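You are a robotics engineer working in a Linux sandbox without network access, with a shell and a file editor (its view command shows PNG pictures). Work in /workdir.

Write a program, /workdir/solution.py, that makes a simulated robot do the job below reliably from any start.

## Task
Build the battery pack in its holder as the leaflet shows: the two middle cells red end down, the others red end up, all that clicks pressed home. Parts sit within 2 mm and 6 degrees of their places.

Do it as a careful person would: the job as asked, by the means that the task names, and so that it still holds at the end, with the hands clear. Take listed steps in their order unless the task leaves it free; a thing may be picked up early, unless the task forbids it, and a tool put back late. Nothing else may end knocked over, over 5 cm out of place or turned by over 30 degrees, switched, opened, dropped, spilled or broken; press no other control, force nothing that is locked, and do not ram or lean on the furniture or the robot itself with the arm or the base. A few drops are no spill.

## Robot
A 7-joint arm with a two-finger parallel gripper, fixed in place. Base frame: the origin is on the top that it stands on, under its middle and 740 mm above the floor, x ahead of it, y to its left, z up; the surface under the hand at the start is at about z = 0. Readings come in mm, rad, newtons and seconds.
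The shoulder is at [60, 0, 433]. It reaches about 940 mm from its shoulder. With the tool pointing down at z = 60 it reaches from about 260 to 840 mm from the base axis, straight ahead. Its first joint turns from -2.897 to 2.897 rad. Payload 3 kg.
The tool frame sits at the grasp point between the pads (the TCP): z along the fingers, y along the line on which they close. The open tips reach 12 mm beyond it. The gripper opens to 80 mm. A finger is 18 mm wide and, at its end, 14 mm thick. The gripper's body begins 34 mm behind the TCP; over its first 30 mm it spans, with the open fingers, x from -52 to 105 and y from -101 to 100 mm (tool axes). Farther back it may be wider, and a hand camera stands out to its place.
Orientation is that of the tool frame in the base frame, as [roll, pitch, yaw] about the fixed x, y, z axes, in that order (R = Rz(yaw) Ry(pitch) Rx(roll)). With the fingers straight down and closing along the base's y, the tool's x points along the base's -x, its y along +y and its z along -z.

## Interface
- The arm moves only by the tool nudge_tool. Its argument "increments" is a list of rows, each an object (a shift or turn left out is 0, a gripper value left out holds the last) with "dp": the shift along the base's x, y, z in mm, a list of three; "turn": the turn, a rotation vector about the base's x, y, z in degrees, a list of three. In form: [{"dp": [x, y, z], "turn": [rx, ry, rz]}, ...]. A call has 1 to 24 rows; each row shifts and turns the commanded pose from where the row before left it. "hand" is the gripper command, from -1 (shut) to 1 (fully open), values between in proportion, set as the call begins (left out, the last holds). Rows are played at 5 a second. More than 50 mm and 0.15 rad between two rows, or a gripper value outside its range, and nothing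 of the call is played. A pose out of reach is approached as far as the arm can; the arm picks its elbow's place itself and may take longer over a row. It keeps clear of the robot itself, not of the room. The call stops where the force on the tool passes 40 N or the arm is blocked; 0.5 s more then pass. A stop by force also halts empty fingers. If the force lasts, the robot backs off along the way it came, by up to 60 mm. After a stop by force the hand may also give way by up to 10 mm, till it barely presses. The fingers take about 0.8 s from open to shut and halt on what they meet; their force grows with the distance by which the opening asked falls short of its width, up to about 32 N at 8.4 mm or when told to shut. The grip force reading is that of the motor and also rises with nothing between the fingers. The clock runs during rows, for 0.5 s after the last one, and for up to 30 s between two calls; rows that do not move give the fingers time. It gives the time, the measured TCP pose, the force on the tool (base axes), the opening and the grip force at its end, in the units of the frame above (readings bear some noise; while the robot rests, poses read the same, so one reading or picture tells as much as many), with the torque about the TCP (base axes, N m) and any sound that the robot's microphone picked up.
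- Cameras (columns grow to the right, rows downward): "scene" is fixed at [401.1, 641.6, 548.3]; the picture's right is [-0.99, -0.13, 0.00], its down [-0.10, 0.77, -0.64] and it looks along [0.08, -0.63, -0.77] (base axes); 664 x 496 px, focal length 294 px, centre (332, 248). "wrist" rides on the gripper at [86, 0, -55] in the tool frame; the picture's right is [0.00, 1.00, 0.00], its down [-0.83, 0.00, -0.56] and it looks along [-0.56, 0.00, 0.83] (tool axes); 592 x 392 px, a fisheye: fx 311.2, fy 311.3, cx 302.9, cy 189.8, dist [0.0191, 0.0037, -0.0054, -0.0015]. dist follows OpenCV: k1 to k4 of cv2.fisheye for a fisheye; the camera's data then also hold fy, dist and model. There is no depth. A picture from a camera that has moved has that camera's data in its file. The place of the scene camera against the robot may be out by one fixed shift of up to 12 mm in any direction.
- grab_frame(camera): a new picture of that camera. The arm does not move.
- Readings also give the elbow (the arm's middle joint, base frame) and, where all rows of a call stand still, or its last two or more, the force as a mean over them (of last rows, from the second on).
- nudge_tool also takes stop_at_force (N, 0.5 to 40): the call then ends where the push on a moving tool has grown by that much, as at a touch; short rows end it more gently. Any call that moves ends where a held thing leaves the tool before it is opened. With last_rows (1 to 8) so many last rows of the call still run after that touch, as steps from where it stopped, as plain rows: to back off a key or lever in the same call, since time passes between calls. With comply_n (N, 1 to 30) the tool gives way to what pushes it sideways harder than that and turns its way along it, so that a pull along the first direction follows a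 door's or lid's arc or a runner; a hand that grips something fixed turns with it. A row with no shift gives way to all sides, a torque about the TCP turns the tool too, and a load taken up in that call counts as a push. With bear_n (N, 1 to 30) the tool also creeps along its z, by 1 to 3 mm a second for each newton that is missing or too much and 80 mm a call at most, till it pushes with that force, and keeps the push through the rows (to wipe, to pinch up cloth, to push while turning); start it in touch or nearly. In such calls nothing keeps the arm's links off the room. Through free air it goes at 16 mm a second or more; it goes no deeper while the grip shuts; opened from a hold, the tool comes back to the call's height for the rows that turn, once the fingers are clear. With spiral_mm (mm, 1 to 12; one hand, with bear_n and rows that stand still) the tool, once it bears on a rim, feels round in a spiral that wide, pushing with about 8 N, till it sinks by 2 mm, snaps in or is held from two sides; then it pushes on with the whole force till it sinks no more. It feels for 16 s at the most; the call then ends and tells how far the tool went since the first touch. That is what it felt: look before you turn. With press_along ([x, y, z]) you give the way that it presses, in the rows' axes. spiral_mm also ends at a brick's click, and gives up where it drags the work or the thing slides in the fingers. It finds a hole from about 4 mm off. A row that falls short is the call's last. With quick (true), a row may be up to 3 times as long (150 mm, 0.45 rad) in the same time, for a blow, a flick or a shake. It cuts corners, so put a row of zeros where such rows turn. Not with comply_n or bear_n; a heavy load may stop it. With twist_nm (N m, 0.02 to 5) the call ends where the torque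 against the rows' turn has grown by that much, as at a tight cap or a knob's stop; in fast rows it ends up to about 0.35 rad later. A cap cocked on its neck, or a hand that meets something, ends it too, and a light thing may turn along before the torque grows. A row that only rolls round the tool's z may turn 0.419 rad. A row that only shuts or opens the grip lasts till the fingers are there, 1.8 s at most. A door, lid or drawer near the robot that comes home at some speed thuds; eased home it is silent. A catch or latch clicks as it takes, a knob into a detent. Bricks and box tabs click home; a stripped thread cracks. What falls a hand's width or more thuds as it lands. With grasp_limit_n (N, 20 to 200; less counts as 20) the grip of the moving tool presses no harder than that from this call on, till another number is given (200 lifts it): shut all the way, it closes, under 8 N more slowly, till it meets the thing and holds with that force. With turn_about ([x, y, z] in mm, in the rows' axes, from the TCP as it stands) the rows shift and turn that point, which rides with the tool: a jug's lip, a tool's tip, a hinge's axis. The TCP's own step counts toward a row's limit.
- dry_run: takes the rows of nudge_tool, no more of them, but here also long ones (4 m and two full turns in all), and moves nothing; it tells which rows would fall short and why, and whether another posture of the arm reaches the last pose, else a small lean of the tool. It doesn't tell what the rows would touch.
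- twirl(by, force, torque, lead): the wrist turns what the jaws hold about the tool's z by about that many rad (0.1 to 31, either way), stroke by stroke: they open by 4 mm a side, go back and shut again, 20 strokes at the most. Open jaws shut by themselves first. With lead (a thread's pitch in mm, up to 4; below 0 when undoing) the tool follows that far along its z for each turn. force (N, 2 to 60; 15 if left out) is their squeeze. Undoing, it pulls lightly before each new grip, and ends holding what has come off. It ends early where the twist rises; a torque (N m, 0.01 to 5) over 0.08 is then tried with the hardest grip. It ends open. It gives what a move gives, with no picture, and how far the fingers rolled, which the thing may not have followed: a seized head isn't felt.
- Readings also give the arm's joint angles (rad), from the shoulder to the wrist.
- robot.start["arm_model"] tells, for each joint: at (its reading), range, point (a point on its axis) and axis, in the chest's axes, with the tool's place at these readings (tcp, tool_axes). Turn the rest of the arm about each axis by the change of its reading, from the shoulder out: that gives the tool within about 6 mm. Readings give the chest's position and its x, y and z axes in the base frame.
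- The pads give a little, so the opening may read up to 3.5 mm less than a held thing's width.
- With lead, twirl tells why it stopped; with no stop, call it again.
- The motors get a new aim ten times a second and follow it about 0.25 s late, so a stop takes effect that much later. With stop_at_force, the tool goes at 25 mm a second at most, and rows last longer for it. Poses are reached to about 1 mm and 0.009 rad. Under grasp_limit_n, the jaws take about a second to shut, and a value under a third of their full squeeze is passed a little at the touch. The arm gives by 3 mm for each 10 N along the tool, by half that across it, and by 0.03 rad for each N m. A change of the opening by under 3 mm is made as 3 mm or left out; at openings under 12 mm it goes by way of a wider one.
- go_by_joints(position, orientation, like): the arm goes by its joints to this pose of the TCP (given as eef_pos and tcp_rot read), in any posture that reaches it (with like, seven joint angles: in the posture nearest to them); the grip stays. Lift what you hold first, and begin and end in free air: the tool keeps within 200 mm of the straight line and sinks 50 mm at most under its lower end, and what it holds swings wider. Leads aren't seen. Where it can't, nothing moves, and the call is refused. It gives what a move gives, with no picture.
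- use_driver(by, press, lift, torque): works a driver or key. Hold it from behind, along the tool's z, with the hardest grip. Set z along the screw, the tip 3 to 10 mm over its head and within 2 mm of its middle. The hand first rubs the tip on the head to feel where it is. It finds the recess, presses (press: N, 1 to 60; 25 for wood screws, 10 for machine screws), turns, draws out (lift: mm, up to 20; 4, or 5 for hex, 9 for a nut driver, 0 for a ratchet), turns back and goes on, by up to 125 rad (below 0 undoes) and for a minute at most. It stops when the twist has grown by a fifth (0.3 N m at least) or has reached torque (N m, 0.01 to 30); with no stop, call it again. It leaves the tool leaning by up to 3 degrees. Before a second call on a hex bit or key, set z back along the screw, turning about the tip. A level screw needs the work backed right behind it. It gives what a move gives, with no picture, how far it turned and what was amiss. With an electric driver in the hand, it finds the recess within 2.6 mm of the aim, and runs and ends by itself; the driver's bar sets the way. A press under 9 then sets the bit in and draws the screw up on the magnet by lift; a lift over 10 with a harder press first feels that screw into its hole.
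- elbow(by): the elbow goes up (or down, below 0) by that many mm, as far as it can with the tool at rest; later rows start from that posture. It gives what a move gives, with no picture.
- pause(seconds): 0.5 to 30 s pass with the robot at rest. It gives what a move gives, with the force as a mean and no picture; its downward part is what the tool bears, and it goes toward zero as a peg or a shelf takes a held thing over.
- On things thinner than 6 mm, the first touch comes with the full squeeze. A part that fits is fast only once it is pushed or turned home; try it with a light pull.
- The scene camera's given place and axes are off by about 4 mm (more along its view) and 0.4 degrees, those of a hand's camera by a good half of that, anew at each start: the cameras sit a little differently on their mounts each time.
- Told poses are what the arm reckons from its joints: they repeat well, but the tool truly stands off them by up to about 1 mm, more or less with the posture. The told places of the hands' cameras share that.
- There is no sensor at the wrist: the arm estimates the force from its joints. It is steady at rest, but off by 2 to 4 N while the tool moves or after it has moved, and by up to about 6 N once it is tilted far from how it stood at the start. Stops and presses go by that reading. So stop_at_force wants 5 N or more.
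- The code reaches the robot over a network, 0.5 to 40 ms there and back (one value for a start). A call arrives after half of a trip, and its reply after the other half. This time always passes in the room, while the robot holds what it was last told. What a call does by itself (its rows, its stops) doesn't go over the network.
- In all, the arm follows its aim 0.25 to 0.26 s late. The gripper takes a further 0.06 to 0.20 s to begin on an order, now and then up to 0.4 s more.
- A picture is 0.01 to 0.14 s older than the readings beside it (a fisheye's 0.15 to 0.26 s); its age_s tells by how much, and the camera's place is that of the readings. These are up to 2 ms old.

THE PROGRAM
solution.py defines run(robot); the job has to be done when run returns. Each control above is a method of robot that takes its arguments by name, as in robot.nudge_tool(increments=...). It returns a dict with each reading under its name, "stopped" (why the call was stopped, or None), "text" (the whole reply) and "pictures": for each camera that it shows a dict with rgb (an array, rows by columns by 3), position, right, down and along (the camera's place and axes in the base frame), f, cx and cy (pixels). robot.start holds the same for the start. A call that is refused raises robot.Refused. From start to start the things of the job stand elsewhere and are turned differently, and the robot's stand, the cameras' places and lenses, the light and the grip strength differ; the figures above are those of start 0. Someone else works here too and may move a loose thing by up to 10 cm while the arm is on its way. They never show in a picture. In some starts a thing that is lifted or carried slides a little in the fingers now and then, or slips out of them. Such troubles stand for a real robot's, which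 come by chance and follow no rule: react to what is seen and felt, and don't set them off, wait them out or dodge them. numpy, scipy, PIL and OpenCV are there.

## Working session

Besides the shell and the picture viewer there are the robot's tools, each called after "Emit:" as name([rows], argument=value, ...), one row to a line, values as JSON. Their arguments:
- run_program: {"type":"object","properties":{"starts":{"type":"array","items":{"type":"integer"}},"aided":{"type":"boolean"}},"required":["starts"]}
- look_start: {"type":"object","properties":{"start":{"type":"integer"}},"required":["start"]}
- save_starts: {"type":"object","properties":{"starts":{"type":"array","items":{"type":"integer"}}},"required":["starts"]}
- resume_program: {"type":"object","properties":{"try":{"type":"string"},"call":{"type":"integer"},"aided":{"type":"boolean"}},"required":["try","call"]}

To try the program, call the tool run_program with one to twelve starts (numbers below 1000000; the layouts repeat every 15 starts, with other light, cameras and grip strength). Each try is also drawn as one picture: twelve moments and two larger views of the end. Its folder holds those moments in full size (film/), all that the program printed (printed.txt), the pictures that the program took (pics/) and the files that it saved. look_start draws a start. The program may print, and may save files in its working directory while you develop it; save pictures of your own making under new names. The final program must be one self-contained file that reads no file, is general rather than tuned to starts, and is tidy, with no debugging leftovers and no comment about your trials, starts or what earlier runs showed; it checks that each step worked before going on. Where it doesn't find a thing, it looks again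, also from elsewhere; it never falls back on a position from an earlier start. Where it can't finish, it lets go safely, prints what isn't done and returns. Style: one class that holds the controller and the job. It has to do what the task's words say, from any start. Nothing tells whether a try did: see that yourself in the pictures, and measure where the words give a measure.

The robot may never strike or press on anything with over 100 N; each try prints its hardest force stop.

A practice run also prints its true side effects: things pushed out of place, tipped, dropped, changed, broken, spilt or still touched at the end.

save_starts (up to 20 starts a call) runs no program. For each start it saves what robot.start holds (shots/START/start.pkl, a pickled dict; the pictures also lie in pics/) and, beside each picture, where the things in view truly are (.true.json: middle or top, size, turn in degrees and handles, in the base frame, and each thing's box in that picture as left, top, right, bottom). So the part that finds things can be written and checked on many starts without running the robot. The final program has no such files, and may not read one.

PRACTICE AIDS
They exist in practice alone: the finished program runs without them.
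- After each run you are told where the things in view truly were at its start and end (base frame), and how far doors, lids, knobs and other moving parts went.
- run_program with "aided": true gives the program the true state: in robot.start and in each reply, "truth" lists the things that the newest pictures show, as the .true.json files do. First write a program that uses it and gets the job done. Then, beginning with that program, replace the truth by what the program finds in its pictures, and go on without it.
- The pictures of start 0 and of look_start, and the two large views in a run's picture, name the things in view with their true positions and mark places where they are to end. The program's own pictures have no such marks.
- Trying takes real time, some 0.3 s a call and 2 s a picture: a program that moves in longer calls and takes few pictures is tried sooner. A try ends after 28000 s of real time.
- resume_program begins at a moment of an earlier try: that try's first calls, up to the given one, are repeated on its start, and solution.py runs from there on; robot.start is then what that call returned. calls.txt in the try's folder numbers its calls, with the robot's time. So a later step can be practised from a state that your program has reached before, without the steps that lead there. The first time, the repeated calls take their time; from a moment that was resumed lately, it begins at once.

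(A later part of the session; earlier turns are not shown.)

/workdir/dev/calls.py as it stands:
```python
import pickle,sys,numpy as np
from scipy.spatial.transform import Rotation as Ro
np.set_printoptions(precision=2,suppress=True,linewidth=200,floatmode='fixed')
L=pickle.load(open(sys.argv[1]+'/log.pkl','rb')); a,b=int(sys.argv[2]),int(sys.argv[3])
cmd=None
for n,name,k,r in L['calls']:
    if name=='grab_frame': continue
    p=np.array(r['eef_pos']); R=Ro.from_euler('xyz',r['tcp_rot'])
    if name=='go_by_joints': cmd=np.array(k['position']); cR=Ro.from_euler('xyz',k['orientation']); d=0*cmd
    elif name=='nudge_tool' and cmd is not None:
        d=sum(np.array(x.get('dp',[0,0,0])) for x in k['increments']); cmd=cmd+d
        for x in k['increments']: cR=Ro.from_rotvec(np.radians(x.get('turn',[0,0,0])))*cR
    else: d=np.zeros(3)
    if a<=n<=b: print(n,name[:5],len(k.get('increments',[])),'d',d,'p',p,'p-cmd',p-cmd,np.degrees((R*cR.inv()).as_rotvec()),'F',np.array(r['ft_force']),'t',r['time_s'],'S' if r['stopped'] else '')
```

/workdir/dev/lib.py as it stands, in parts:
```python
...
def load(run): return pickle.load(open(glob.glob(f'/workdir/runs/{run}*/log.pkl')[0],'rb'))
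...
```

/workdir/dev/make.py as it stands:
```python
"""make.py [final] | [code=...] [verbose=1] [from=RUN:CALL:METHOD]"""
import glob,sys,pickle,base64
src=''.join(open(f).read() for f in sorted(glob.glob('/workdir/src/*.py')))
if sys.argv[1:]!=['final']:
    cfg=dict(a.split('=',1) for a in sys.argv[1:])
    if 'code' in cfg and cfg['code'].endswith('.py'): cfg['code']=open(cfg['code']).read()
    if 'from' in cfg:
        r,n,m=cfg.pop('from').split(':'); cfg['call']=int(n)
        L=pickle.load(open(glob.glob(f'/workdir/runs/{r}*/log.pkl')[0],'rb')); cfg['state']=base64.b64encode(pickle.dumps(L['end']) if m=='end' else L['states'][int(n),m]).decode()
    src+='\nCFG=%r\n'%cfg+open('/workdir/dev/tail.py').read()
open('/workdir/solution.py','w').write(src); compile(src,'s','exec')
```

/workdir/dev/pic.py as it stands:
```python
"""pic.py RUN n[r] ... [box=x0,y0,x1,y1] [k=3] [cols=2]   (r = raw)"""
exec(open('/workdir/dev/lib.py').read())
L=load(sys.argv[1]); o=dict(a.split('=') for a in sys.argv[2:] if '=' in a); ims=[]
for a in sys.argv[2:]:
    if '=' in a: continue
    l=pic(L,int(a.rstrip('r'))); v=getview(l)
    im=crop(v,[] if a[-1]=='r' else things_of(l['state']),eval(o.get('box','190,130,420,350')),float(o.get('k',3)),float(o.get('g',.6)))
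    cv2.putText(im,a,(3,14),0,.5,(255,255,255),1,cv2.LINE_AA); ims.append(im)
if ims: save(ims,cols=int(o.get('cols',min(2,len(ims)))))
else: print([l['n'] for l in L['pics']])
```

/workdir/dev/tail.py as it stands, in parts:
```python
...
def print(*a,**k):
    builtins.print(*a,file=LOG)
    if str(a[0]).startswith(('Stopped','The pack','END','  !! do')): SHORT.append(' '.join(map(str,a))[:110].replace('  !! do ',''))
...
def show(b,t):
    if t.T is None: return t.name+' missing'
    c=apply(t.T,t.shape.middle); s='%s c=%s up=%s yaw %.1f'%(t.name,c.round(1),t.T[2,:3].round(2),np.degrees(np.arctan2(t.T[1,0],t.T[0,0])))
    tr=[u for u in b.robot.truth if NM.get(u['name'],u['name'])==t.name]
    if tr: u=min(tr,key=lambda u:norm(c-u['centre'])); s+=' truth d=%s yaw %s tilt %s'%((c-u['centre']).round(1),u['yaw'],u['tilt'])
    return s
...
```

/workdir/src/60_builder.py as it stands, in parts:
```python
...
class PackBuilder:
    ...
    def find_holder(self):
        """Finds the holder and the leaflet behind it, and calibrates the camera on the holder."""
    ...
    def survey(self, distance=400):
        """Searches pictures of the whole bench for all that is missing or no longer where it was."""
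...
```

```bash
cd /workdir; for s in 13 5 6; do echo "#### $s"; cut -c1-220 runs/020_start$s/log.txt | grep -v "^    base\|^    hold\|^    sunk" | head -40; done
```

```text
#### 13
  find_holder@0 holder c=[ 427.8 -279.8    8.8] up=[ 0. -0.  1.] yaw -44.8 mount [ 2.9 -0.3  3.5] [ 0.1  0.1 -0.2] leaflet [ 51. 226.   6.] [12s]
  survey@37 missing [] [145s]
  locate@63 fuse c=[ 333.1 -284.     7.2] up=[0.76 0.02 0.65] yaw 3.0 truth d=[ 0.1 -0.   1.2] yaw 5.0 tilt 48 
  plan_shift@70 w 19 gap 6 tcp(part) [11.1 -0.  13.7] tilt 33 cam +33 -> [ 464. -529.    4.] up [ 1. -0.  0.] 
  pick@70 w 17.9 off [ 0.2 -0.   0.8] [ 0.   0.  -0.1] 
  locate@88 board c=[ 517.7 -298.4   11.5] up=[-0.02  0.26  0.97] yaw 66.8 truth d=[ 0.7 -0.4  1.5] yaw 67.0 tilt 15 [4s]
  plan_shift@96 w 8 gap 6 tcp(part) [-24.4   0.   15. ] tilt 15 cam +15 -> [ 301. -379.    0.] up [0. 0. 1.] 
  pick@96 w 6.9 off [0.8 0.  0.4] [ 0.2 -0.  -0.1] 
=== do 0 foot call 114 t 173
  locate@114 foot c=[ 650.7 -582.1    6. ] up=[ 0. -0.  1.] yaw 29.1 truth d=[-0.3 -0.1  0. ] yaw -151.0 tilt 0 
  !! do no way was found to take the foot
=== do 0 foot call 128 t 190
  locate@128 foot c=[ 650.8 -582.2    5.9] up=[-0.  0.  1.] yaw -150.9 truth d=[-0.2 -0.2 -0.1] yaw -151.0 tilt 0 
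  !! do no way was found to take the foot
=== do 0 foot call 137 t 201
  locate@137 foot c=[ 650.7 -582.1    5.9] up=[-0.  0.  1.] yaw -150.9 truth d=[-0.3 -0.1 -0.1] yaw -151.0 tilt 0 
  !! do no way was found to take the foot
  survey@146 missing [] [6s]
=== do 0 foot call 173 t 241
  locate@173 foot c=[ 651.1 -581.9    6.1] up=[-0.  0.  1.] yaw -150.9 truth d=[0.1 0.1 0.1] yaw -151.0 tilt 0 
  !! do no way was found to take the foot
=== do 0 foot call 180 t 256
  locate@180 foot c=[ 651. -582.    6.] up=[0. 0. 1.] yaw -150.9 truth d=[-0.  0.  0.] yaw -151.0 tilt 0 
  !! do no way was found to take the foot
=== do 0 foot call 187 t 265
  locate@187 foot c=[ 650.9 -582.1    6.1] up=[0. 0. 1.] yaw -150.9 truth d=[-0.1 -0.1  0.1] yaw -151.0 tilt 0 
  !! do no way was found to take the foot
  survey@194 missing [] [4s]
=== do 0 foot call 222 t 304
  locate@222 foot c=[ 651.1 -582.     5.8] up=[-0.  0.  1.] yaw -150.8 truth d=[ 0.1  0.  -0.2] yaw -151.0 tilt 0 
  !! do no way was found to take the foot
=== do 0 foot call 229 t 318
  locate@229 foot c=[ 651.2 -582.     5.9] up=[-0.  0.  1.] yaw -150.9 truth d=[ 0.2  0.  -0.1] yaw -151.0 tilt 0 
  !! do no way was found to take the foot
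Stopped, as no way was found to take the foot. Not done: foot, lower spacer, cell, cell, cell, cell, cell, cell, upper spacer, wide bus plate, narrow bus plate, insulating plate, board, fuse, indicator, sleeve, lid, cap.
END calls 238 real 376 wait 174 sim 330
#### 5
  find_holder@0 holder c=[ 526.3 -252.2    8.2] up=[-0. -0.  1.] yaw 135.0 mount [0.5 0.5 2.5] [ 0.   0.3 -0.2] leaflet [ 40. 239.   3.] [11s]
  survey@37 missing [] [141s]
  locate@66 fuse c=[ 466.9 -226.6   13.7] up=[ 1.  0. -0.] yaw -9.5 truth d=[-1.1 -0.6  0.7] yaw 113.0 tilt 90 
  plan_shift@73 w 19 gap 3 tcp(part) [12.7 -0.   3.8] tilt 45 cam +45 -> [396. 110.   3.] up [ 1. -0.  0.] 
  locate@73 lower spacer c=[ 413.  -155.7    9.5] up=[ 0. -0.  1.] yaw -53.9 truth d=[-0.  -0.7 -0.5] yaw -54.0 tilt 0 
  plan_shift@80 w 68 gap 6 tcp(part) [-0.  -0.  16.4] tilt 0 cam +0 -> [399. 101.  -0.] up [-0. -0.  1.] 
  pick@80 w 68.1 off [-0.2  0.  -0.1] [ 0.1  0.1 -0.1] 
  locate@98 fuse c=[ 467.1 -226.3   13.2] up=[ 1. -0. -0.] yaw -80.3 truth d=[-0.9 -0.3  0.2] yaw 113.0 tilt 90 
  plan_shift@106 w 19 gap 3 tcp(part) [12.7 -0.   3.8] tilt 45 cam +45 -> [ 403. -145.    3.] up [ 1. -0.  0.] 
  pick@106 w 17.7 off [-0.3 -0.   0.3] [-0.  -0.2 -0. ] 
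=== do 0 foot call 127 t 197
  locate@127 foot c=[ 679.7 -172.5    5.7] up=[-0. -0.  1.] yaw -11.2 truth d=[-0.3 -1.5 -0.3] yaw 169.0 tilt 0 
  plan_insertion@136 w 74 gap 6 tcp(part) [-0.  -0.  20.3] tilt 0 cam +0 -> [ 526. -252.   10.] up [-0. -0.  1.] 
  pick@136 w 72.9 off [-0.3  0.  -0.1] [ 0.1  0.  -0.1] 
    inspect@163 q 0.73 [-0.1 -0.1 -0.1] [ 0.1 -0.5  0. ]  d=[-0.8 -1.3 -0.8] yaw -45.0 tilt 0
=== do 1 lower spacer call 163 t 244
  locate@163 lower spacer c=[399.1 100.7   9.9] up=[-0.  0.  1.] yaw 16.5 truth d=[ 0.1 -0.3 -0.1] yaw 16.0 tilt 0 
  plan_insertion@170 w 50 gap 6 tcp(part) [-0.   0.  21.4] tilt 0 cam +0 -> [ 526. -252.   16.] up [0. 0. 1.] 
  pick@170 w 49.9 off [0.2 0.  0.2] [ 0.1 -0.1  0.2] 
    inspect@198 q 0.55 [-0.4 -0.8 -0.3] [-0.1 -0.2 -0.1]  d=[-1.8 -1.3 -0.3] yaw -45.0 tilt 0
=== do 2 cell call 198 t 290
  locate@198 cell c=[ 580.3 -197.4   33.3] up=[-0.  0.  1.] yaw 179.9 truth d=[-0.7 -1.4  0.3] yaw 107.0 tilt 0 
  plan_shift@204 w 18 gap 6 tcp(part) [-7.8  0.  40.3] tilt 45 cam -45 -> [ 665. -135.    9.] up [-1.  0. -0.] 
  pick@204 w 17.0 off [-0.1 -0.   0.5] [-0.   0.   0.1] 
  locate@225 cell c=[ 670.2 -166.5    9.2] up=[-1.  0.  0.] yaw -85.1 truth d=[-0.8 -1.5  0.2] yaw -175.0 tilt 90 
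  plan_shift@232 w 18 gap 6 tcp(part) [-7.8  0.  24.7] tilt 45 cam +45 -> [399. 101.  65.] up [-0.  0. -1.] 
  pick@232 w 17.0 off [-0.6 -0.   0.6] [ 0.  0. -0.] 
  locate@255 cell c=[399.7 100.9  32.4] up=[-0.  0. -1.] yaw -123.4 truth d=[ 0.7 -0.1 -0.6] yaw -127.0 tilt 180 
  plan_insertion@263 w 18 gap 6 tcp(part) [ 0.   0.  13.2] tilt 0 cam -0 -> [ 535. -244.   81.] up [ 0.  0. -1.] 
  pick@263 w 18.2 off [-0.4  0.   0.5] [-0.  -0.1 -0.1] 
    inspect@290 q 0.64 [ 0.1 -0.5  0.2] [-0.1 -0.  -0. ]  d=[-1.1 -1.6 -0.8] yaw 75.0 tilt 180
=== do 3 cell call 290 t 417
  locate@290 cell c=[ 382.9 -267.3   32.9] up=[-0. -0.  1.] yaw 179.8 truth d=[-0.1 -0.3 -0.1] yaw -73.0 tilt 0 
  plan_shift@297 w 18 gap 6 tcp(part) [ 0.   7.8 40.3] tilt 45 cam -45 -> [ 357. -220.    9.] up [ 0.  1. -0.] 
  pick@297 w 17.0 off [ 0.3 -0.  -0.3] [0.1 0.  0.2] 
      310 go_by_joints REFUSED it found no way there; nothing moved [ 356.51 -260.07   90.  ] [-0.91  0.63  0.01  2.22  0.54  1.02  0.22] from [-0.96  0.67  0.08  2.13  0.49  1.05 -2.85]
      311 nudge_tool {} [ 366.7 -268.3   93.5] F [ 1.4 -0.1  1.1] w 17.0 stopped in row 20: the arm was blocked ( 
  !! put_down the arm was stopped on its way: stopped in row 20: the arm was blocked (forearm on something outside); the commanded pose is now the measured one
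  !! do the arm was stopped on its way: stopped in row 20: the arm was blocked (forearm on something outside); the commanded pose is now the measured one
      312 go_by_joints {} [ 364.5 -292.9  152.4] F [ 1.4 -1.3  2.6] w 17.0 the force on the tool passed its limit a 
#### 6
  find_holder@0 holder c=[499.9  54.6   8.6] up=[ 0. -0.  1.] yaw 0.0 mount [-1.6 -0.5  3.7] [-0.   0.3  0. ] leaflet [-63. 248.   0.] [11s]
  survey@37 missing [] [136s]
  locate@63 fuse c=[646.5 -60.8  11.6] up=[0.96 0.27 0.04] yaw 55.1 truth d=[-0.5  0.2  0.6] yaw 60.0 tilt 87 
  plan_shift@70 w 19 gap 6 tcp(part) [10.5 -0.  12.2] tilt 16 cam -2 -> [473. 241.   3.] up [ 1. -0. -0.] 
  locate@70 foot c=[651.1 -42.3   6.1] up=[-0. -0.  1.] yaw 149.7 truth d=[ 0.1 -0.3  0.1] yaw -30.0 tilt 0 
  plan_shift@76 w 56 gap 6 tcp(part) [ 9.  -0.  14.3] tilt 0 cam -0 -> [480. 235.   0.] up [ 0. -0.  1.] 
  pick@76 w 55.5 off [ 0.1 -0.1  0.2] [-0.2  0.2 -0. ] 
  survey@108 missing [] [11s]
  search@102 fuse c=[485.5 249.5  10. ] up=[ 0.99  0.1  -0.03] yaw -152.3 truth d=[-0.5 -0.5  1. ] yaw -28.0 tilt 90 [12s]
  locate@94 fuse c=[485.7 249.8   9.4] up=[ 1.  0. -0.] yaw 166.6 truth d=[-0.3 -0.2  0.4] yaw -28.0 tilt 90 [17s]
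  plan_shift@142 w 19 gap 6 tcp(part) [10.5 -0.   9.2] tilt 0 cam +0 -> [681. -36.   3.] up [ 1. -0. -0.] 
  locate@142 cell c=[393.5 222.8  32.6] up=[0. 0. 1.] yaw 180.0 truth d=[-0.5 -0.2 -0.4] yaw -82.0 tilt 0 
  plan_shift@149 w 18 gap 6 tcp(part) [ 0.  -0.  56.8] tilt 0 cam +0 -> [700. -65.   0.] up [ 0. -0.  1.] [5s]
  pick@149 w 18.1 off [ 0.1 -0.1  0.3] [-0.1 -0.   0.1] 
  locate@169 fuse c=[485.8 249.6   9.5] up=[ 1.  0. -0.] yaw 156.8 truth d=[-0.2 -0.4  0.5] yaw -28.0 tilt 90 
  plan_shift@175 w 19 gap 6 tcp(part) [10.5 -0.   9.2] tilt 0 cam +0 -> [700.  24.   3.] up [ 1. -0. -0.] 
  locate@175 foot c=[480.2 235.2   5.5] up=[0. 0. 1.] yaw -40.8 truth d=[ 0.2  0.2 -0.5] yaw 139.0 tilt 0 
  plan_shift@181 w 56 gap 6 tcp(part) [-0.   0.  14.3] tilt 0 cam -0 -> [680.  15.   0.] up [-0.  0.  1.] 
  pick@181 w 55.5 off [-0.2  0.  -0.2] [0.  0.1 0.1] 
  locate@199 board c=[580.3 204.2   5.8] up=[ 0. -0.  1.] yaw -116.8 truth d=[ 0.3  0.2 -0.2] yaw -117.0 tilt 2 
  plan_shift@207 w 8 gap 6 tcp(part) [-24.4  -0.   15. ] tilt 0 cam +0 -> [620. 255.   0.] up [-0. -0.  1.] 
  pick@207 w 7.2 off [-0.4  0.  -0.4] [ 0. -0.  0.] 
=== do 0 foot call 225 t 326
  locate@225 foot c=[679.9  15.5   5.6] up=[-0.  0.  1.] yaw -88.2 truth d=[-0.1  0.5 -0.4] yaw 92.0 tilt 0 
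  plan_insertion@233 w 56 gap 6 tcp(part) [-0.   0.  16.3] tilt 0 cam +0 -> [500.  55.  10.] up [ 0. -0.  1.] 
  pick@233 w 55.5 off [0.4 0.  0.2] [0.1 0.  0.1] 
    inspect@261 q 0.58 [ 0.   0.1 -0.3] [-0.   0.5 -0.3]  d=[-0.2 -0.3 -0.4] yaw 180.0 tilt 0
=== do 1 lower spacer call 261 t 371
  locate@261 lower spacer c=[548.  -98.7   9.5] up=[-0. -0.  1.] yaw 152.8 truth d=[-0.   0.3 -0.5] yaw -27.0 tilt 0 
  plan_insertion@267 w 50 gap 6 tcp(part) [-0.   0.  19.4] tilt 0 cam +0 -> [500.  55.  16.] up [ 0. -0.  1.] 
  pick@267 w 50.0 off [-0.1  0.   0.2] [ 0.1 -0.1 -0.1] 
    spiral@286 [ 1.3 -0.8  4.1] F [3.8 5.2 6.9]
    spiral@296 [-1.4  1.7  4.2] F [ 1.8 -6.4  8.4]
    spiral@306 [-3.3  1.3  4.2] F [ 1.6 -1.7  8.9]
  !! insert the lower spacer would not go in
  !! do the lower spacer would not go in
=== do 1 lower spacer call 317 t 492
  locate@317 lower spacer c=[548.1 -98.7   9.5] up=[0. 0. 1.] yaw 152.9 truth d=[ 0.1  0.3 -0.5] yaw -27.0 tilt 0 
  plan_insertion@323 w 50 gap 6 tcp(part) [-0.   0.  19.4] tilt 0 cam -0 -> [500.  55.  16.] up [ 0. -0.  1.] 
  pick@323 w 50.0 off [0.  0.1 0.8] [0.2 0.  0.1] 
```

```bash
cd /workdir; grep -n "=== do\|!!" runs/020_start2/log.txt | cut -c1-150 | head -60; awk '/=== do 11/{f=1} f' runs/020_start2/log.txt | cut -c1-220 | head -70
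```

```text
3:=== do 0 foot call 64 t 75
13:=== do 1 lower spacer call 100 t 153
27:=== do 2 cell call 161 t 238
30:  !! pick the cell slipped out of the fingers
31:  !! do the cell slipped out of the fingers
33:=== do 2 cell call 179 t 266
48:=== do 3 cell call 247 t 358
66:=== do 4 cell call 338 t 482
76:=== do 5 cell call 372 t 525
86:=== do 6 cell call 409 t 572
96:=== do 7 cell call 444 t 618
101:  !! put_down the cell slipped out of the fingers
102:  !! do the cell slipped out of the fingers
103:=== do 7 cell call 462 t 644
118:=== do 8 upper spacer call 529 t 734
132:=== do 9 wide bus plate call 593 t 829
142:=== do 10 narrow bus plate call 626 t 871
153:=== do 11 insulating plate call 670 t 931
163:=== do 12 board call 704 t 975
177:=== do 13 fuse call 764 t 1066
199:  !! insert the fuse would not go in
200:  !! do the fuse would not go in
202:=== do 13 fuse call 821 t 1193
224:  !! insert the fuse would not go in
225:  !! do the fuse would not go in
227:=== do 13 fuse call 879 t 1320
249:  !! insert the fuse would not go in
250:  !! do the fuse would not go in
253:=== do 13 fuse call 962 t 1476
275:  !! insert the fuse would not go in
276:  !! do the fuse would not go in
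278:=== do 13 fuse call 1021 t 1608
300:  !! insert the fuse would not go in
301:  !! do the fuse would not go in
303:=== do 13 fuse call 1079 t 1737
325:  !! insert the fuse would not go in
326:  !! do the fuse would not go in
329:=== do 13 fuse call 1162 t 1894
351:  !! insert the fuse would not go in
352:  !! do the fuse would not go in
354:=== do 13 fuse call 1221 t 2027
359:  !! insert the fuse slipped out of the fingers
360:  !! do the fuse slipped out of the fingers
=== do 11 insulating plate call 670 t 931
  locate@670 insulating plate c=[810.9 -47.2  17.5] up=[ 0. -0.  1.] yaw 168.4 truth d=[-0.1 -0.2 -0.5] yaw 168.0 tilt 0 
  plan_insertion@677 w 66 gap 6 tcp(part) [-0.  -0.  12.2] tilt 0 cam +0 -> [ 549. -105.   86.] up [-0.  0.  1.] 
  pick@677 w 65.1 off [0.3 0.  0.3] [ 0.1 -0.1  0. ] 
    hold@691 still 0.83 [-0.3  0.2 -0.1] [-0.2  0.1 -0.1] | slid 0.83 [-0.5  0.1  0.1] [-0.2 -0.  -0.1] | true [-0.1  0.9  0. ] 
    base [-0.4 -0.7  0.2] -0.3
    hold@694 still 0.86 [-0.1 -0.   0.1] [-0.  -0.2 -0. ] | slid 0.86 [-0.2 -0.   0.2] [ 0.  -0.3  0. ] | true [-0.   0.7  0.4] 
    base [-0.1 -0.3  0.1] -0.3
    sunk@696 [-0.1 -0.7  3. ] F [ 0.5 -1.3 -1.1]
    inspect@704 q 0.81 [-0.1 -0.4  0.1] [-0.4 -0.  -0.2]  d=[-0.8 -1.1  0.2] yaw 180.0 tilt 0
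=== do 12 board call 704 t 975
  locate@704 board c=[ 854.9 -249.2    4.6] up=[-0. -0.  1.] yaw 71.7 truth d=[-0.1 -0.2 -0.4] yaw 72.0 tilt 0 
  plan_shift@711 w 8 gap 6 tcp(part) [-24.4   4.8  17.2] tilt 23 cam -23 -> [549.  55.  -0.] up [0. 0. 1.] 
  pick@711 w 7.2 off [-0.   0.  -0.4] [ 0.1 -0.1  0.1] 
    hold@726 still 0.75 [-0.4 -0.2 -0.3] [ 0.  -0.2 -0.1] | slid 0.76 [-0.  -0.3 -0.6] [ 0.2 -0.3 -0.1] | true [0.2 0.  0.2] 
  locate@730 board c=[548.   55.2   4.6] up=[-0. -0.  1.] yaw 6.7 truth d=[ 0.  -0.8 -0.4] yaw 7.0 tilt 0 
  plan_insertion@737 w 22 gap 6 tcp(part) [-21.4  -0.   16.4] tilt 0 cam -0 -> [ 549. -105.   89.] up [-0.  0.  1.] 
  pick@737 w 20.5 off [ 0.  -0.   0.3] [0.2 0.1 0.2] 
    hold@751 still 0.80 [-0.2 -0.  -0.3] [ 0.   0.2 -0.3] | slid 0.82 [ 0.4 -0.  -0.9] [-0.1  0.3 -0.3] | true [-1.   0.4 -0.5] 
    base [ 0.3 -0.9  0.1] 0.4
    hold@754 still 0.82 [ 0.1  0.  -0.1] [-0.   0.1  0. ] | slid 0.83 [ 0.6 -0.  -0.6] [-0.1  0.1  0.1] | true [ 0.1  0.5 -0.2] 
    base [-0.1 -0.7  0.1] -0.1
    sunk@756 [-0.4 -0.3 -0.3] F [-0.4 -0.1  4.1]
    inspect@764 q 0.72 [ 0.4  0.4 -0.2] [ 0.5 -0.2 -0.2]  d=[-0.8  0.9 -0.5] yaw 180.0 tilt 0
=== do 13 fuse call 764 t 1066
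  locate@764 fuse c=[ 595.5 -211.8    3. ] up=[1. 0. 0.] yaw 129.2 truth d=[-0.5  0.2  0. ] yaw 159.0 tilt 90 
  plan_insertion@770 w 19 gap 6 tcp(part) [13.  -0.  16.3] tilt 30 cam -30 -> [ 574. -105.   92.] up [ 0. -0.  1.] 
  pick@770 w 17.7 off [ 0.4  0.1 -0.1] [ 0.1 -0.1  0.3] 
    hold@784 still 0.81 [0.3 0.4 0.2] [ 0.2  0.  -0.2] | slid 0.86 [-0.5 -0.1  0.8] [ 0.6  0.  -0.4] | true [-0.2  0.3  0.1] 
    base [0.2 1.1 0.2] -0.1
    hold@787 still 0.85 [-0.  -0.5 -0. ] [ 0.2  0.  -0.2] | slid 0.80 [ 0.4  0.1 -0.2] [ 0.3  0.9 -0.1] | true [-0.4 -0.2  0.3] 
    base [-0.1  1.   0.2] -0.1
    sunk@789 [-0.1  0.7  7. ] F [ 1.3 -0.5  0.9]
    spiral@790 [-1.7  1.6  5.6] F [1.9 0.7 6.4]
    hold@794 still 0.83 [-0.  -0.3  0. ] [ 0.1  0.  -0.2] | slid 0.90 [-1.3 -0.1  1.2] [ 0.2  0.3 -0.1] | true [-0.3  0.3 -0.4] 
    base [-0.8  1.1  0.2] -0.5
    hold@797 still 0.90 [-0.   0.2  0. ] [ 0. -0.  0.] | slid 0.89 [-0.7  0.1  0.7] [0.  0.2 0. ] | true [-1.1  0.8 -0.1] 
    base [-0.8  1.2  0.3] -0.5
    sunk@799 [-0.9 -0.4  6.4] F [ 0.4 -1.7  1.8]
    spiral@800 [ 0.9 -1.3  5.8] F [ 2.8 -3.2  5.5]
    hold@804 still 0.81 [-0.  -0.2  0. ] [ 0.   0.  -0.1] | slid 0.85 [-0.4 -0.2  0.5] [ 0.1  0.6 -0.1] | true [-0.5  0.3 -0.4] 
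    base [0.3 0.8 0.2] -0.1
    hold@807 still 0.86 [0.  0.2 0. ] [ 0. -0. -0.] | slid 0.88 [-0.7  0.1  0.7] [ 0.1  0.5 -0. ] | true [-0.6  0.6  0.3] 
    base [0.4 0.6 0.3] -0.1
    sunk@809 [-0.1 -0.   6.7] F [ 1.2 -0.8  0.5]
    spiral@810 [ 1.9 -0.1  5.5] F [ 4.3 -1.2  4.5]
  !! insert the fuse would not go in
  !! do the fuse would not go in
    hold@816 still 0.86 [-0.2 -0.  -0.1] [-0.1  0.   0.1] | slid 0.85 [-0.5  0.   0. ] [-0.1 -0.9  0.2] | true [-0.4  0.1 -0. ] 
=== do 13 fuse call 821 t 1193
  locate@821 fuse c=[ 595.1 -211.8    2.2] up=[ 1. -0.  0.] yaw -127.7 truth d=[-0.9  0.2 -0.8] yaw 159.0 tilt 90 
  plan_insertion@828 w 19 gap 6 tcp(part) [13.9 -0.  16.7] tilt 30 cam -30 -> [ 574. -105.   92.] up [ 0. -0.  1.] 
  pick@828 w 17.7 off [-0.1  0.1 -0.4] [0.2 0.1 0.1] 
    hold@842 still 0.88 [-0.2 -0.2 -0.1] [ 0.  -0.  -0.1] | slid 0.90 [-1.1 -0.1  0.7] [ 0.1  0.2 -0.1] | true [-0.7  0.5 -0.4] 
    base [1.7 0.9 0.1] -0.1
    hold@845 still 0.87 [-0.   0.2 -0. ] [-0.  -0.   0.1] | slid 0.86 [-0.9  0.1  0.6] [-0.1 -0.5  0.1] | true [-0.3  0.8 -0.1] 
    base [1.5 0.9 0.5] -0.2
    sunk@847 [-0.4 -0.4  5.7] F [ 2.6 -0.1  1.7]
    spiral@848 [ 0.4 -2.3  4.3] F [ 2.4 -3.6  3.3]
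    hold@852 still 0.89 [0. 0. 0.] [ 0. -0. -0.] | slid 0.91 [-0.8 -0.   0.6] [ 0.  -0.5 -0. ] | true [-0.4  0.8 -0.3] 
    base [ 1.1 -0.5  0.2] 1.2
    hold@855 still 0.85 [-0.  -0.1 -0. ] [-0. -0.  0.] | slid 0.87 [-0.7 -0.1  0.5] [-0.  -0.5  0. ] | true [-0.3  0.5 -0.6] 
    base [ 1.1 -0.3  0.3] 1.2
    sunk@857 [-0.2 -0.2  5.6] F [ 1.2 -0.2  1.5]
    spiral@858 [-2.5 -1.1  4.7] F [ 1.7 -1.4  5.6]
    hold@862 still 0.88 [ 0. -0.  0.] [ 0.1 -0.  -0.1] | slid 0.89 [-0.8  0.   0.6] [ 0.1 -0.2 -0.1] | true [ 0.8  1.  -0.3] 
    base [-0.8 -0.3  0.1] 1.5
    hold@865 still 0.88 [-0.   0.1 -0. ] [ 0. -0. -0.] | slid 0.88 [-0.4  0.   0.3] [ 0.  -0.1 -0. ] | true [-0.4  0.7 -0.6] 
    base [-0.6 -0.4  0.3] 1.5
    sunk@867 [-0.9 -0.1  5.8] F [ 0.9 -1.6  1. ]
```

```bash
cd /workdir; ls shots shots/0 shots/0/pics; python - <<'E'
import json,glob
for f in glob.glob('shots/0/pics/*true.json')+glob.glob('shots/0/*true.json'):
    d=json.load(open(f)); print(f); 
    print(json.dumps(d)[:1500])
E
```

```text
shots:
0
1
10
11
12
13
14
2
3
4
5
6
7
8
9

shots/0:
pics
start.pkl

shots/0/pics:
000_scene.json
000_scene.png
000_scene.true.json
000_wrist.json
000_wrist.png
000_wrist.true.json
shots/0/pics/000_wrist.true.json
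{"time_s": 0.0, "things": [{"name": "pack foot", "centre": [352.0, 338.0, 6.0], "size": [74.0, 56.0, 11.0], "yaw": -97.0, "tilt": 0, "foot_top_z": [0.0, 11.0], "box": [243, 90, 322, 154]}, {"name": "lower cell spacer", "centre": [408.0, 38.0, 10.0], "size": [68.0, 50.0, 20.0], "yaw": 15.0, "tilt": 0, "foot_top_z": [0.0, 20.0], "box": [34, 144, 89, 204]}, {"name": "lithium cell", "centre": [862.0, 174.0, 33.0], "size": [18.0, 18.0, 65.0], "yaw": -168.0, "tilt": 0, "foot_top_z": [0.0, 65.0], "box": [204, 356, 222, 382]}, {"name": "lithium cell", "centre": [786.0, -3.0, 33.0], "size": [18.0, 18.0, 65.0], "yaw": 28.0, "tilt": 0, "foot_top_z": [0.0, 65.0]}, {"name": "lithium cell", "centre": [777.0, 173.0, 37.0], "size": [18.0, 18.0, 65.0], "yaw": 146.0, "tilt": 0, "foot_top_z": [4.0, 69.0], "box": [192, 337, 213, 367]}, {"name": "lithium cell", "centre": [615.0, 64.0, 33.0], "size": [18.0, 18.0, 65.0], "yaw": 169.0, "tilt": 0, "foot_top_z": [0.0, 65.0], "box": [104, 271, 136, 314]}, {"name": "lithium cell", "centre": [432.0, 339.0, 33.0], "size": [18.0, 18.0, 65.0], "yaw": 39.0, "tilt": 0, "foot_top_z": [0.0, 65.0], "box": [271, 180, 292, 231]}, {"name": "lithium cell", "centre": [747.0, 43.0, 33.0], "size": [18.0, 18.0, 65.0], "yaw": -130.0, "tilt": 0, "foot_top_z": [0.0, 65.0]}, {"name": "upper cell spacer", "centre": [131.0, 317.0, 7.0], "size": [68.0, 50.0, 14.0], "yaw": -93.0, "tilt": 0, "foot_top_z": [0.0, 14.0], "box": [197, -136, 294, -72]}, {"name": "wide bus plate", "ce
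shots/0/pics/000_scene.true.json
{"time_s": 0.0, "things": [{"name": "pack foot", "centre": [352.0, 338.0, 6.0], "size": [74.0, 56.0, 11.0], "yaw": -97.0, "tilt": 0, "foot_top_z": [0.0, 11.0], "box": [362, 287, 395, 326]}, {"name": "lower cell spacer", "centre": [408.0, 38.0, 10.0], "size": [68.0, 50.0, 20.0], "yaw": 15.0, "tilt": 0, "foot_top_z": [0.0, 20.0], "box": [347, 195, 376, 214]}, {"name": "lithium cell", "centre": [862.0, 174.0, 33.0], "size": [18.0, 18.0, 65.0], "yaw": -168.0, "tilt": 0, "foot_top_z": [0.0, 65.0], "box": [166, 207, 182, 230]}, {"name": "lithium cell", "centre": [786.0, -3.0, 33.0], "size": [18.0, 18.0, 65.0], "yaw": 28.0, "tilt": 0, "foot_top_z": [0.0, 65.0], "box": [223, 166, 233, 188]}, {"name": "lithium cell", "centre": [777.0, 173.0, 37.0], "size": [18.0, 18.0, 65.0], "yaw": 146.0, "tilt": 0, "foot_top_z": [4.0, 69.0], "box": [199, 208, 214, 229]}, {"name": "lithium cell", "centre": [615.0, 64.0, 33.0], "size": [18.0, 18.0, 65.0], "yaw": 169.0, "tilt": 0, "foot_top_z": [0.0, 65.0], "box": [278, 186, 288, 209]}, {"name": "lithium cell", "centre": [432.0, 339.0, 33.0], "size": [18.0, 18.0, 65.0], "yaw": 39.0, "tilt": 0, "foot_top_z": [0.0, 65.0], "box": [336, 282, 345, 307]}, {"name": "lithium cell", "centre": [747.0, 43.0, 33.0], "size": [18.0, 18.0, 65.0], "yaw": -130.0, "tilt": 0, "foot_top_z": [0.0, 65.0], "box": [231, 177, 244, 200]}, {"name": "upper cell spacer", "centre": [131.0, 317.0, 7.0], "size": [68.0, 50.0, 14.0], "yaw": -93.0, "tilt": 0, "foot_top_z": [0.0, 14.0], 
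```

```bash
cd /workdir; python dev/pic.py 020_start2 784r 787r 787 797r box=230,170,380,320 k=4 cols=2; python dev/calls.py runs/020_start2 780 812
```

```text
780 go_by 0 d [ 0.00 -0.00  0.00] p [ 603.10 -215.20  150.10] p-cmd [-0.50 -0.10  0.10] [-0.00 -0.00 -0.00] F [ 1.10 -0.40 -2.50] t 1091.0 
781 go_by 0 d [ 0.00 -0.00  0.00] p [ 586.60 -105.30  150.50] p-cmd [-0.16 -0.28  0.50] [ 0.17 -0.15  0.17] F [ 2.30 -0.80 -2.90] t 1096.5 
782 go_by 0 d [ 0.00 -0.00  0.00] p [ 586.20 -105.30  138.90] p-cmd [-0.56 -0.28 -0.29] [ 0.17 -0.21  0.29] F [ 2.10 -1.70 -1.90] t 1097.3 
783 pause 0 d [0.00 0.00 0.00] p [ 586.10 -105.30  139.10] p-cmd [-0.66 -0.28 -0.09] [ 0.17 -0.21  0.29] F [ 2.00 -1.70 -1.70] t 1098.4 
785 nudge 4 d [  0.10  -1.63 -18.93] p [ 586.40 -106.70  120.00] p-cmd [-0.47 -0.06 -0.26] [ 0.26 -0.09  0.11] F [ 2.20 -1.00 -1.50] t 1100.2 
786 pause 0 d [0.00 0.00 0.00] p [ 586.50 -106.30  120.20] p-cmd [-0.37  0.34 -0.06] [ 0.26 -0.20  0.23] F [ 2.10 -1.10 -1.20] t 1101.2 
788 nudge 2 d [ 0.29  0.47 -2.95] p [ 586.80 -106.30  117.80] p-cmd [-0.36 -0.13  0.50] [-0.10 -0.14 -0.03] F [ 1.50 -0.20 -1.40] t 1102.6 
789 nudge 11 d [  0.37   0.12 -12.30] p [ 587.60 -106.70  115.00] p-cmd [ 0.07 -0.65 10.00] [-0.13 -0.03  0.02] F [ 1.30 -0.50  0.90] t 1104.6 S
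790 nudge 3 d [0 0 0] p [ 589.20 -107.60  113.60] p-cmd [ 1.67 -1.55  8.60] [-0.01  0.37 -0.58] F [1.90 0.70 6.40] t 1121.8 
791 nudge 3 d [-2.04  1.43 22.70] p [ 587.00 -106.80  134.00] p-cmd [ 1.51 -2.18  6.29] [-0.07  0.18  0.03] F [ 1.40 -1.10 -3.90] t 1122.9 
792 go_by 0 d [ 0.00 -0.00  0.00] p [ 587.00 -105.30  139.10] p-cmd [-0.02 -0.21  0.03] [-0.07 -0.04 -0.12] F [ 1.70 -0.20 -2.70] t 1123.7 
793 pause 0 d [0.00 0.00 0.00] p [ 586.90 -105.40  138.80] p-cmd [-0.12 -0.31 -0.27] [-0.07 -0.04 -0.12] F [ 1.40 -0.60 -2.70] t 1124.8 
795 nudge 4 d [  0.77  -0.97 -18.80] p [ 587.70 -105.70  120.40] p-cmd [-0.09  0.36  0.13] [ 0.07 -0.04  0.00] F [ 0.90 -1.60 -1.00] t 1126.5 
796 pause 0 d [0.00 0.00 0.00] p [ 587.80 -105.70  120.60] p-cmd [0.01 0.36 0.33] [ 0.01 -0.03  0.04] F [ 0.70 -1.50 -0.70] t 1127.5 
798 nudge 1 d [ 0.08 -0.28 -2.87] p [ 587.90 -105.70  117.90] p-cmd [0.03 0.64 0.51] [ 0.00 -0.05  0.03] F [ 1.30 -1.40 -0.60] t 1128.6 
799 nudge 11 d [  0.02  -0.21 -12.30] p [ 588.80 -106.10  114.50] p-cmd [0.90 0.45 9.41] [0.01 0.07 0.03] F [ 0.40 -1.70  1.80] t 1130.8 S
800 nudge 3 d [0 0 0] p [ 587.00 -105.20  113.90] p-cmd [-0.90  1.35  8.81] [-0.17  0.07 -0.87] F [ 2.80 -3.20  5.50] t 1148.0 
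801 nudge 3 d [ 0.87 -1.14 22.49] p [ 586.60 -105.40  133.40] p-cmd [-2.17  2.29  5.82] [0.04 0.03 0.32] F [ 0.90  0.20 -3.90] t 1149.1 
802 go_by 0 d [ 0.00 -0.00  0.00] p [ 586.80 -105.20  139.00] p-cmd [-0.23 -0.18 -0.08] [ 0.20 -0.05  0.18] F [ 1.10  0.60 -3.70] t 1149.9 
803 pause 0 d [0.00 0.00 0.00] p [ 586.80 -105.30  138.90] p-cmd [-0.23 -0.28 -0.18] [ 0.20 -0.05  0.18] F [ 1.40  0.20 -3.50] t 1151.0 
805 nudge 4 d [ -0.28  -0.65 -18.80] p [ 586.50 -105.70  120.50] p-cmd [-0.25 -0.04  0.23] [ 0.29 -0.03 -0.20] F [ 1.20 -1.20 -1.20] t 1152.7 
806 pause 0 d [0.00 0.00 0.00] p [ 586.40 -105.50  120.40] p-cmd [-0.35  0.16  0.13] [ 0.23 -0.03 -0.10] F [ 1.20 -1.30 -1.50] t 1153.8 
808 nudge 1 d [-0.06  0.01 -2.91] p [ 586.60 -105.60  117.40] p-cmd [-0.09  0.06  0.04] [ 0.23 -0.04 -0.08] F [ 0.50 -0.80 -1.20] t 1154.9 
809 nudge 11 d [  0.15   0.04 -12.30] p [ 586.90 -105.60  114.80] p-cmd [0.06 0.01 9.74] [ 0.24  0.08 -0.08] F [ 1.20 -0.80  0.50] t 1157.0 S
810 nudge 3 d [0 0 0] p [ 584.90 -105.50  113.60] p-cmd [-1.94  0.11  8.54] [-0.26  0.08  1.06] F [ 4.30 -1.20  4.50] t 1173.9 
811 nudge 3 d [ 1.79 -0.16 22.76] p [ 585.40 -104.90  133.40] p-cmd [-3.23  0.87  5.58] [-0.16  0.33  0.38] F [ 2.10 -1.50 -4.10] t 1175.0 
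812 go_by 0 d [ 0.00 -0.00  0.00] p [ 585.60 -105.00  150.20] p-cmd [ 0.20 -0.10  0.20] [-0.00 -0.06 -0.06] F [ 1.30 -0.50 -3.90] t 1176.3 
```

View /tmp/a.png

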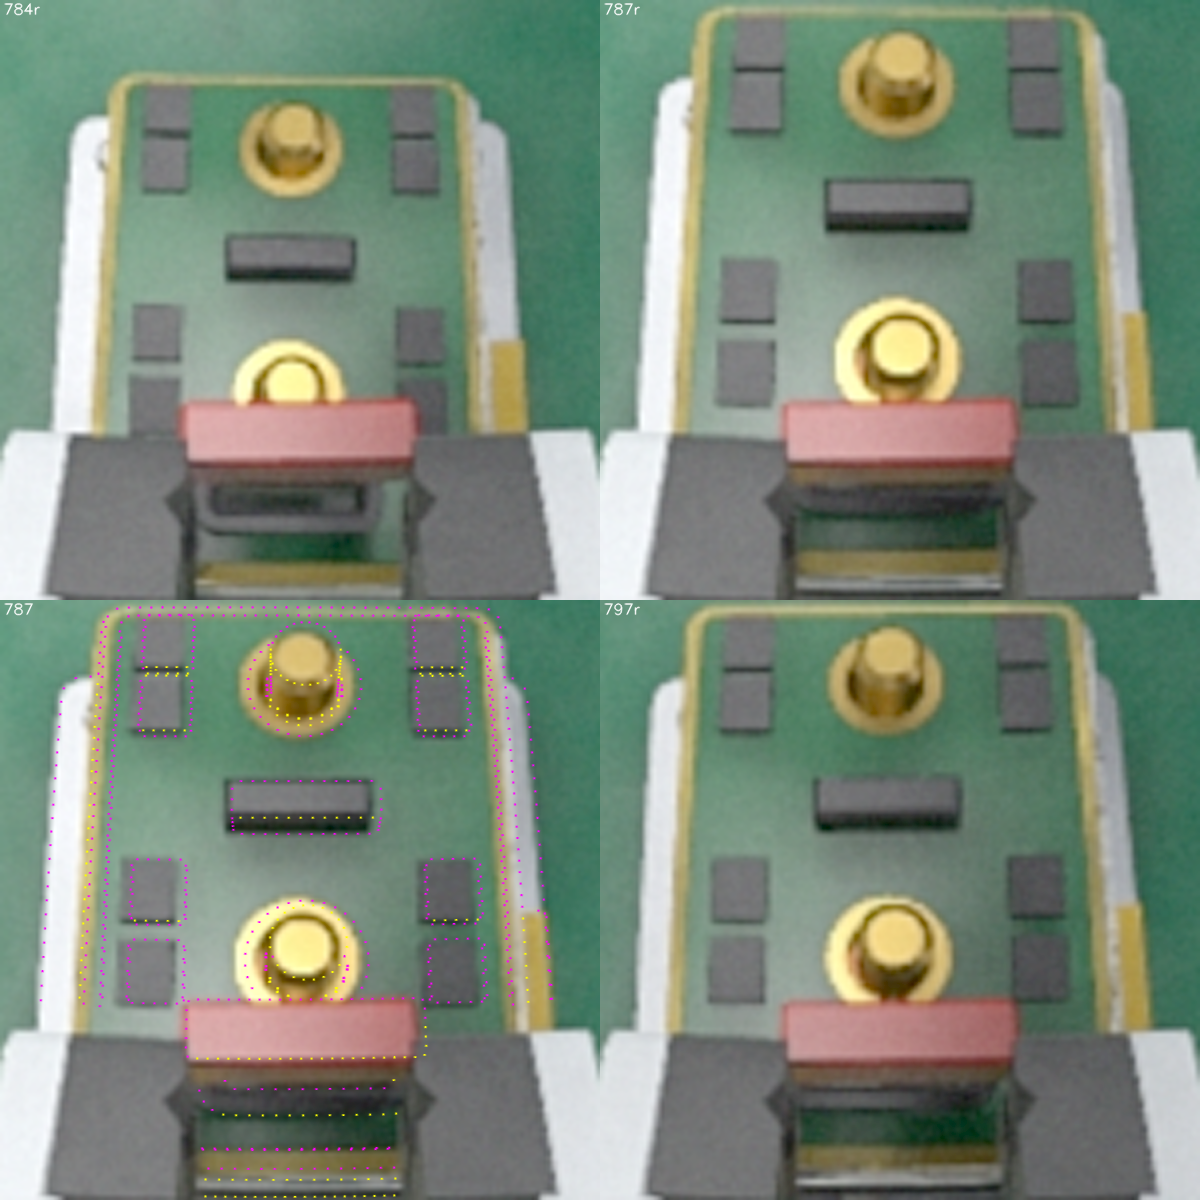

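```bash
cd /workdir; cat > /tmp/c1.py <<'E'
b.find_holder(); b.survey()
for t in b.things: print(show(b,t))
E
python dev/make.py code=/tmp/c1.py
```

```text
(no output)
```

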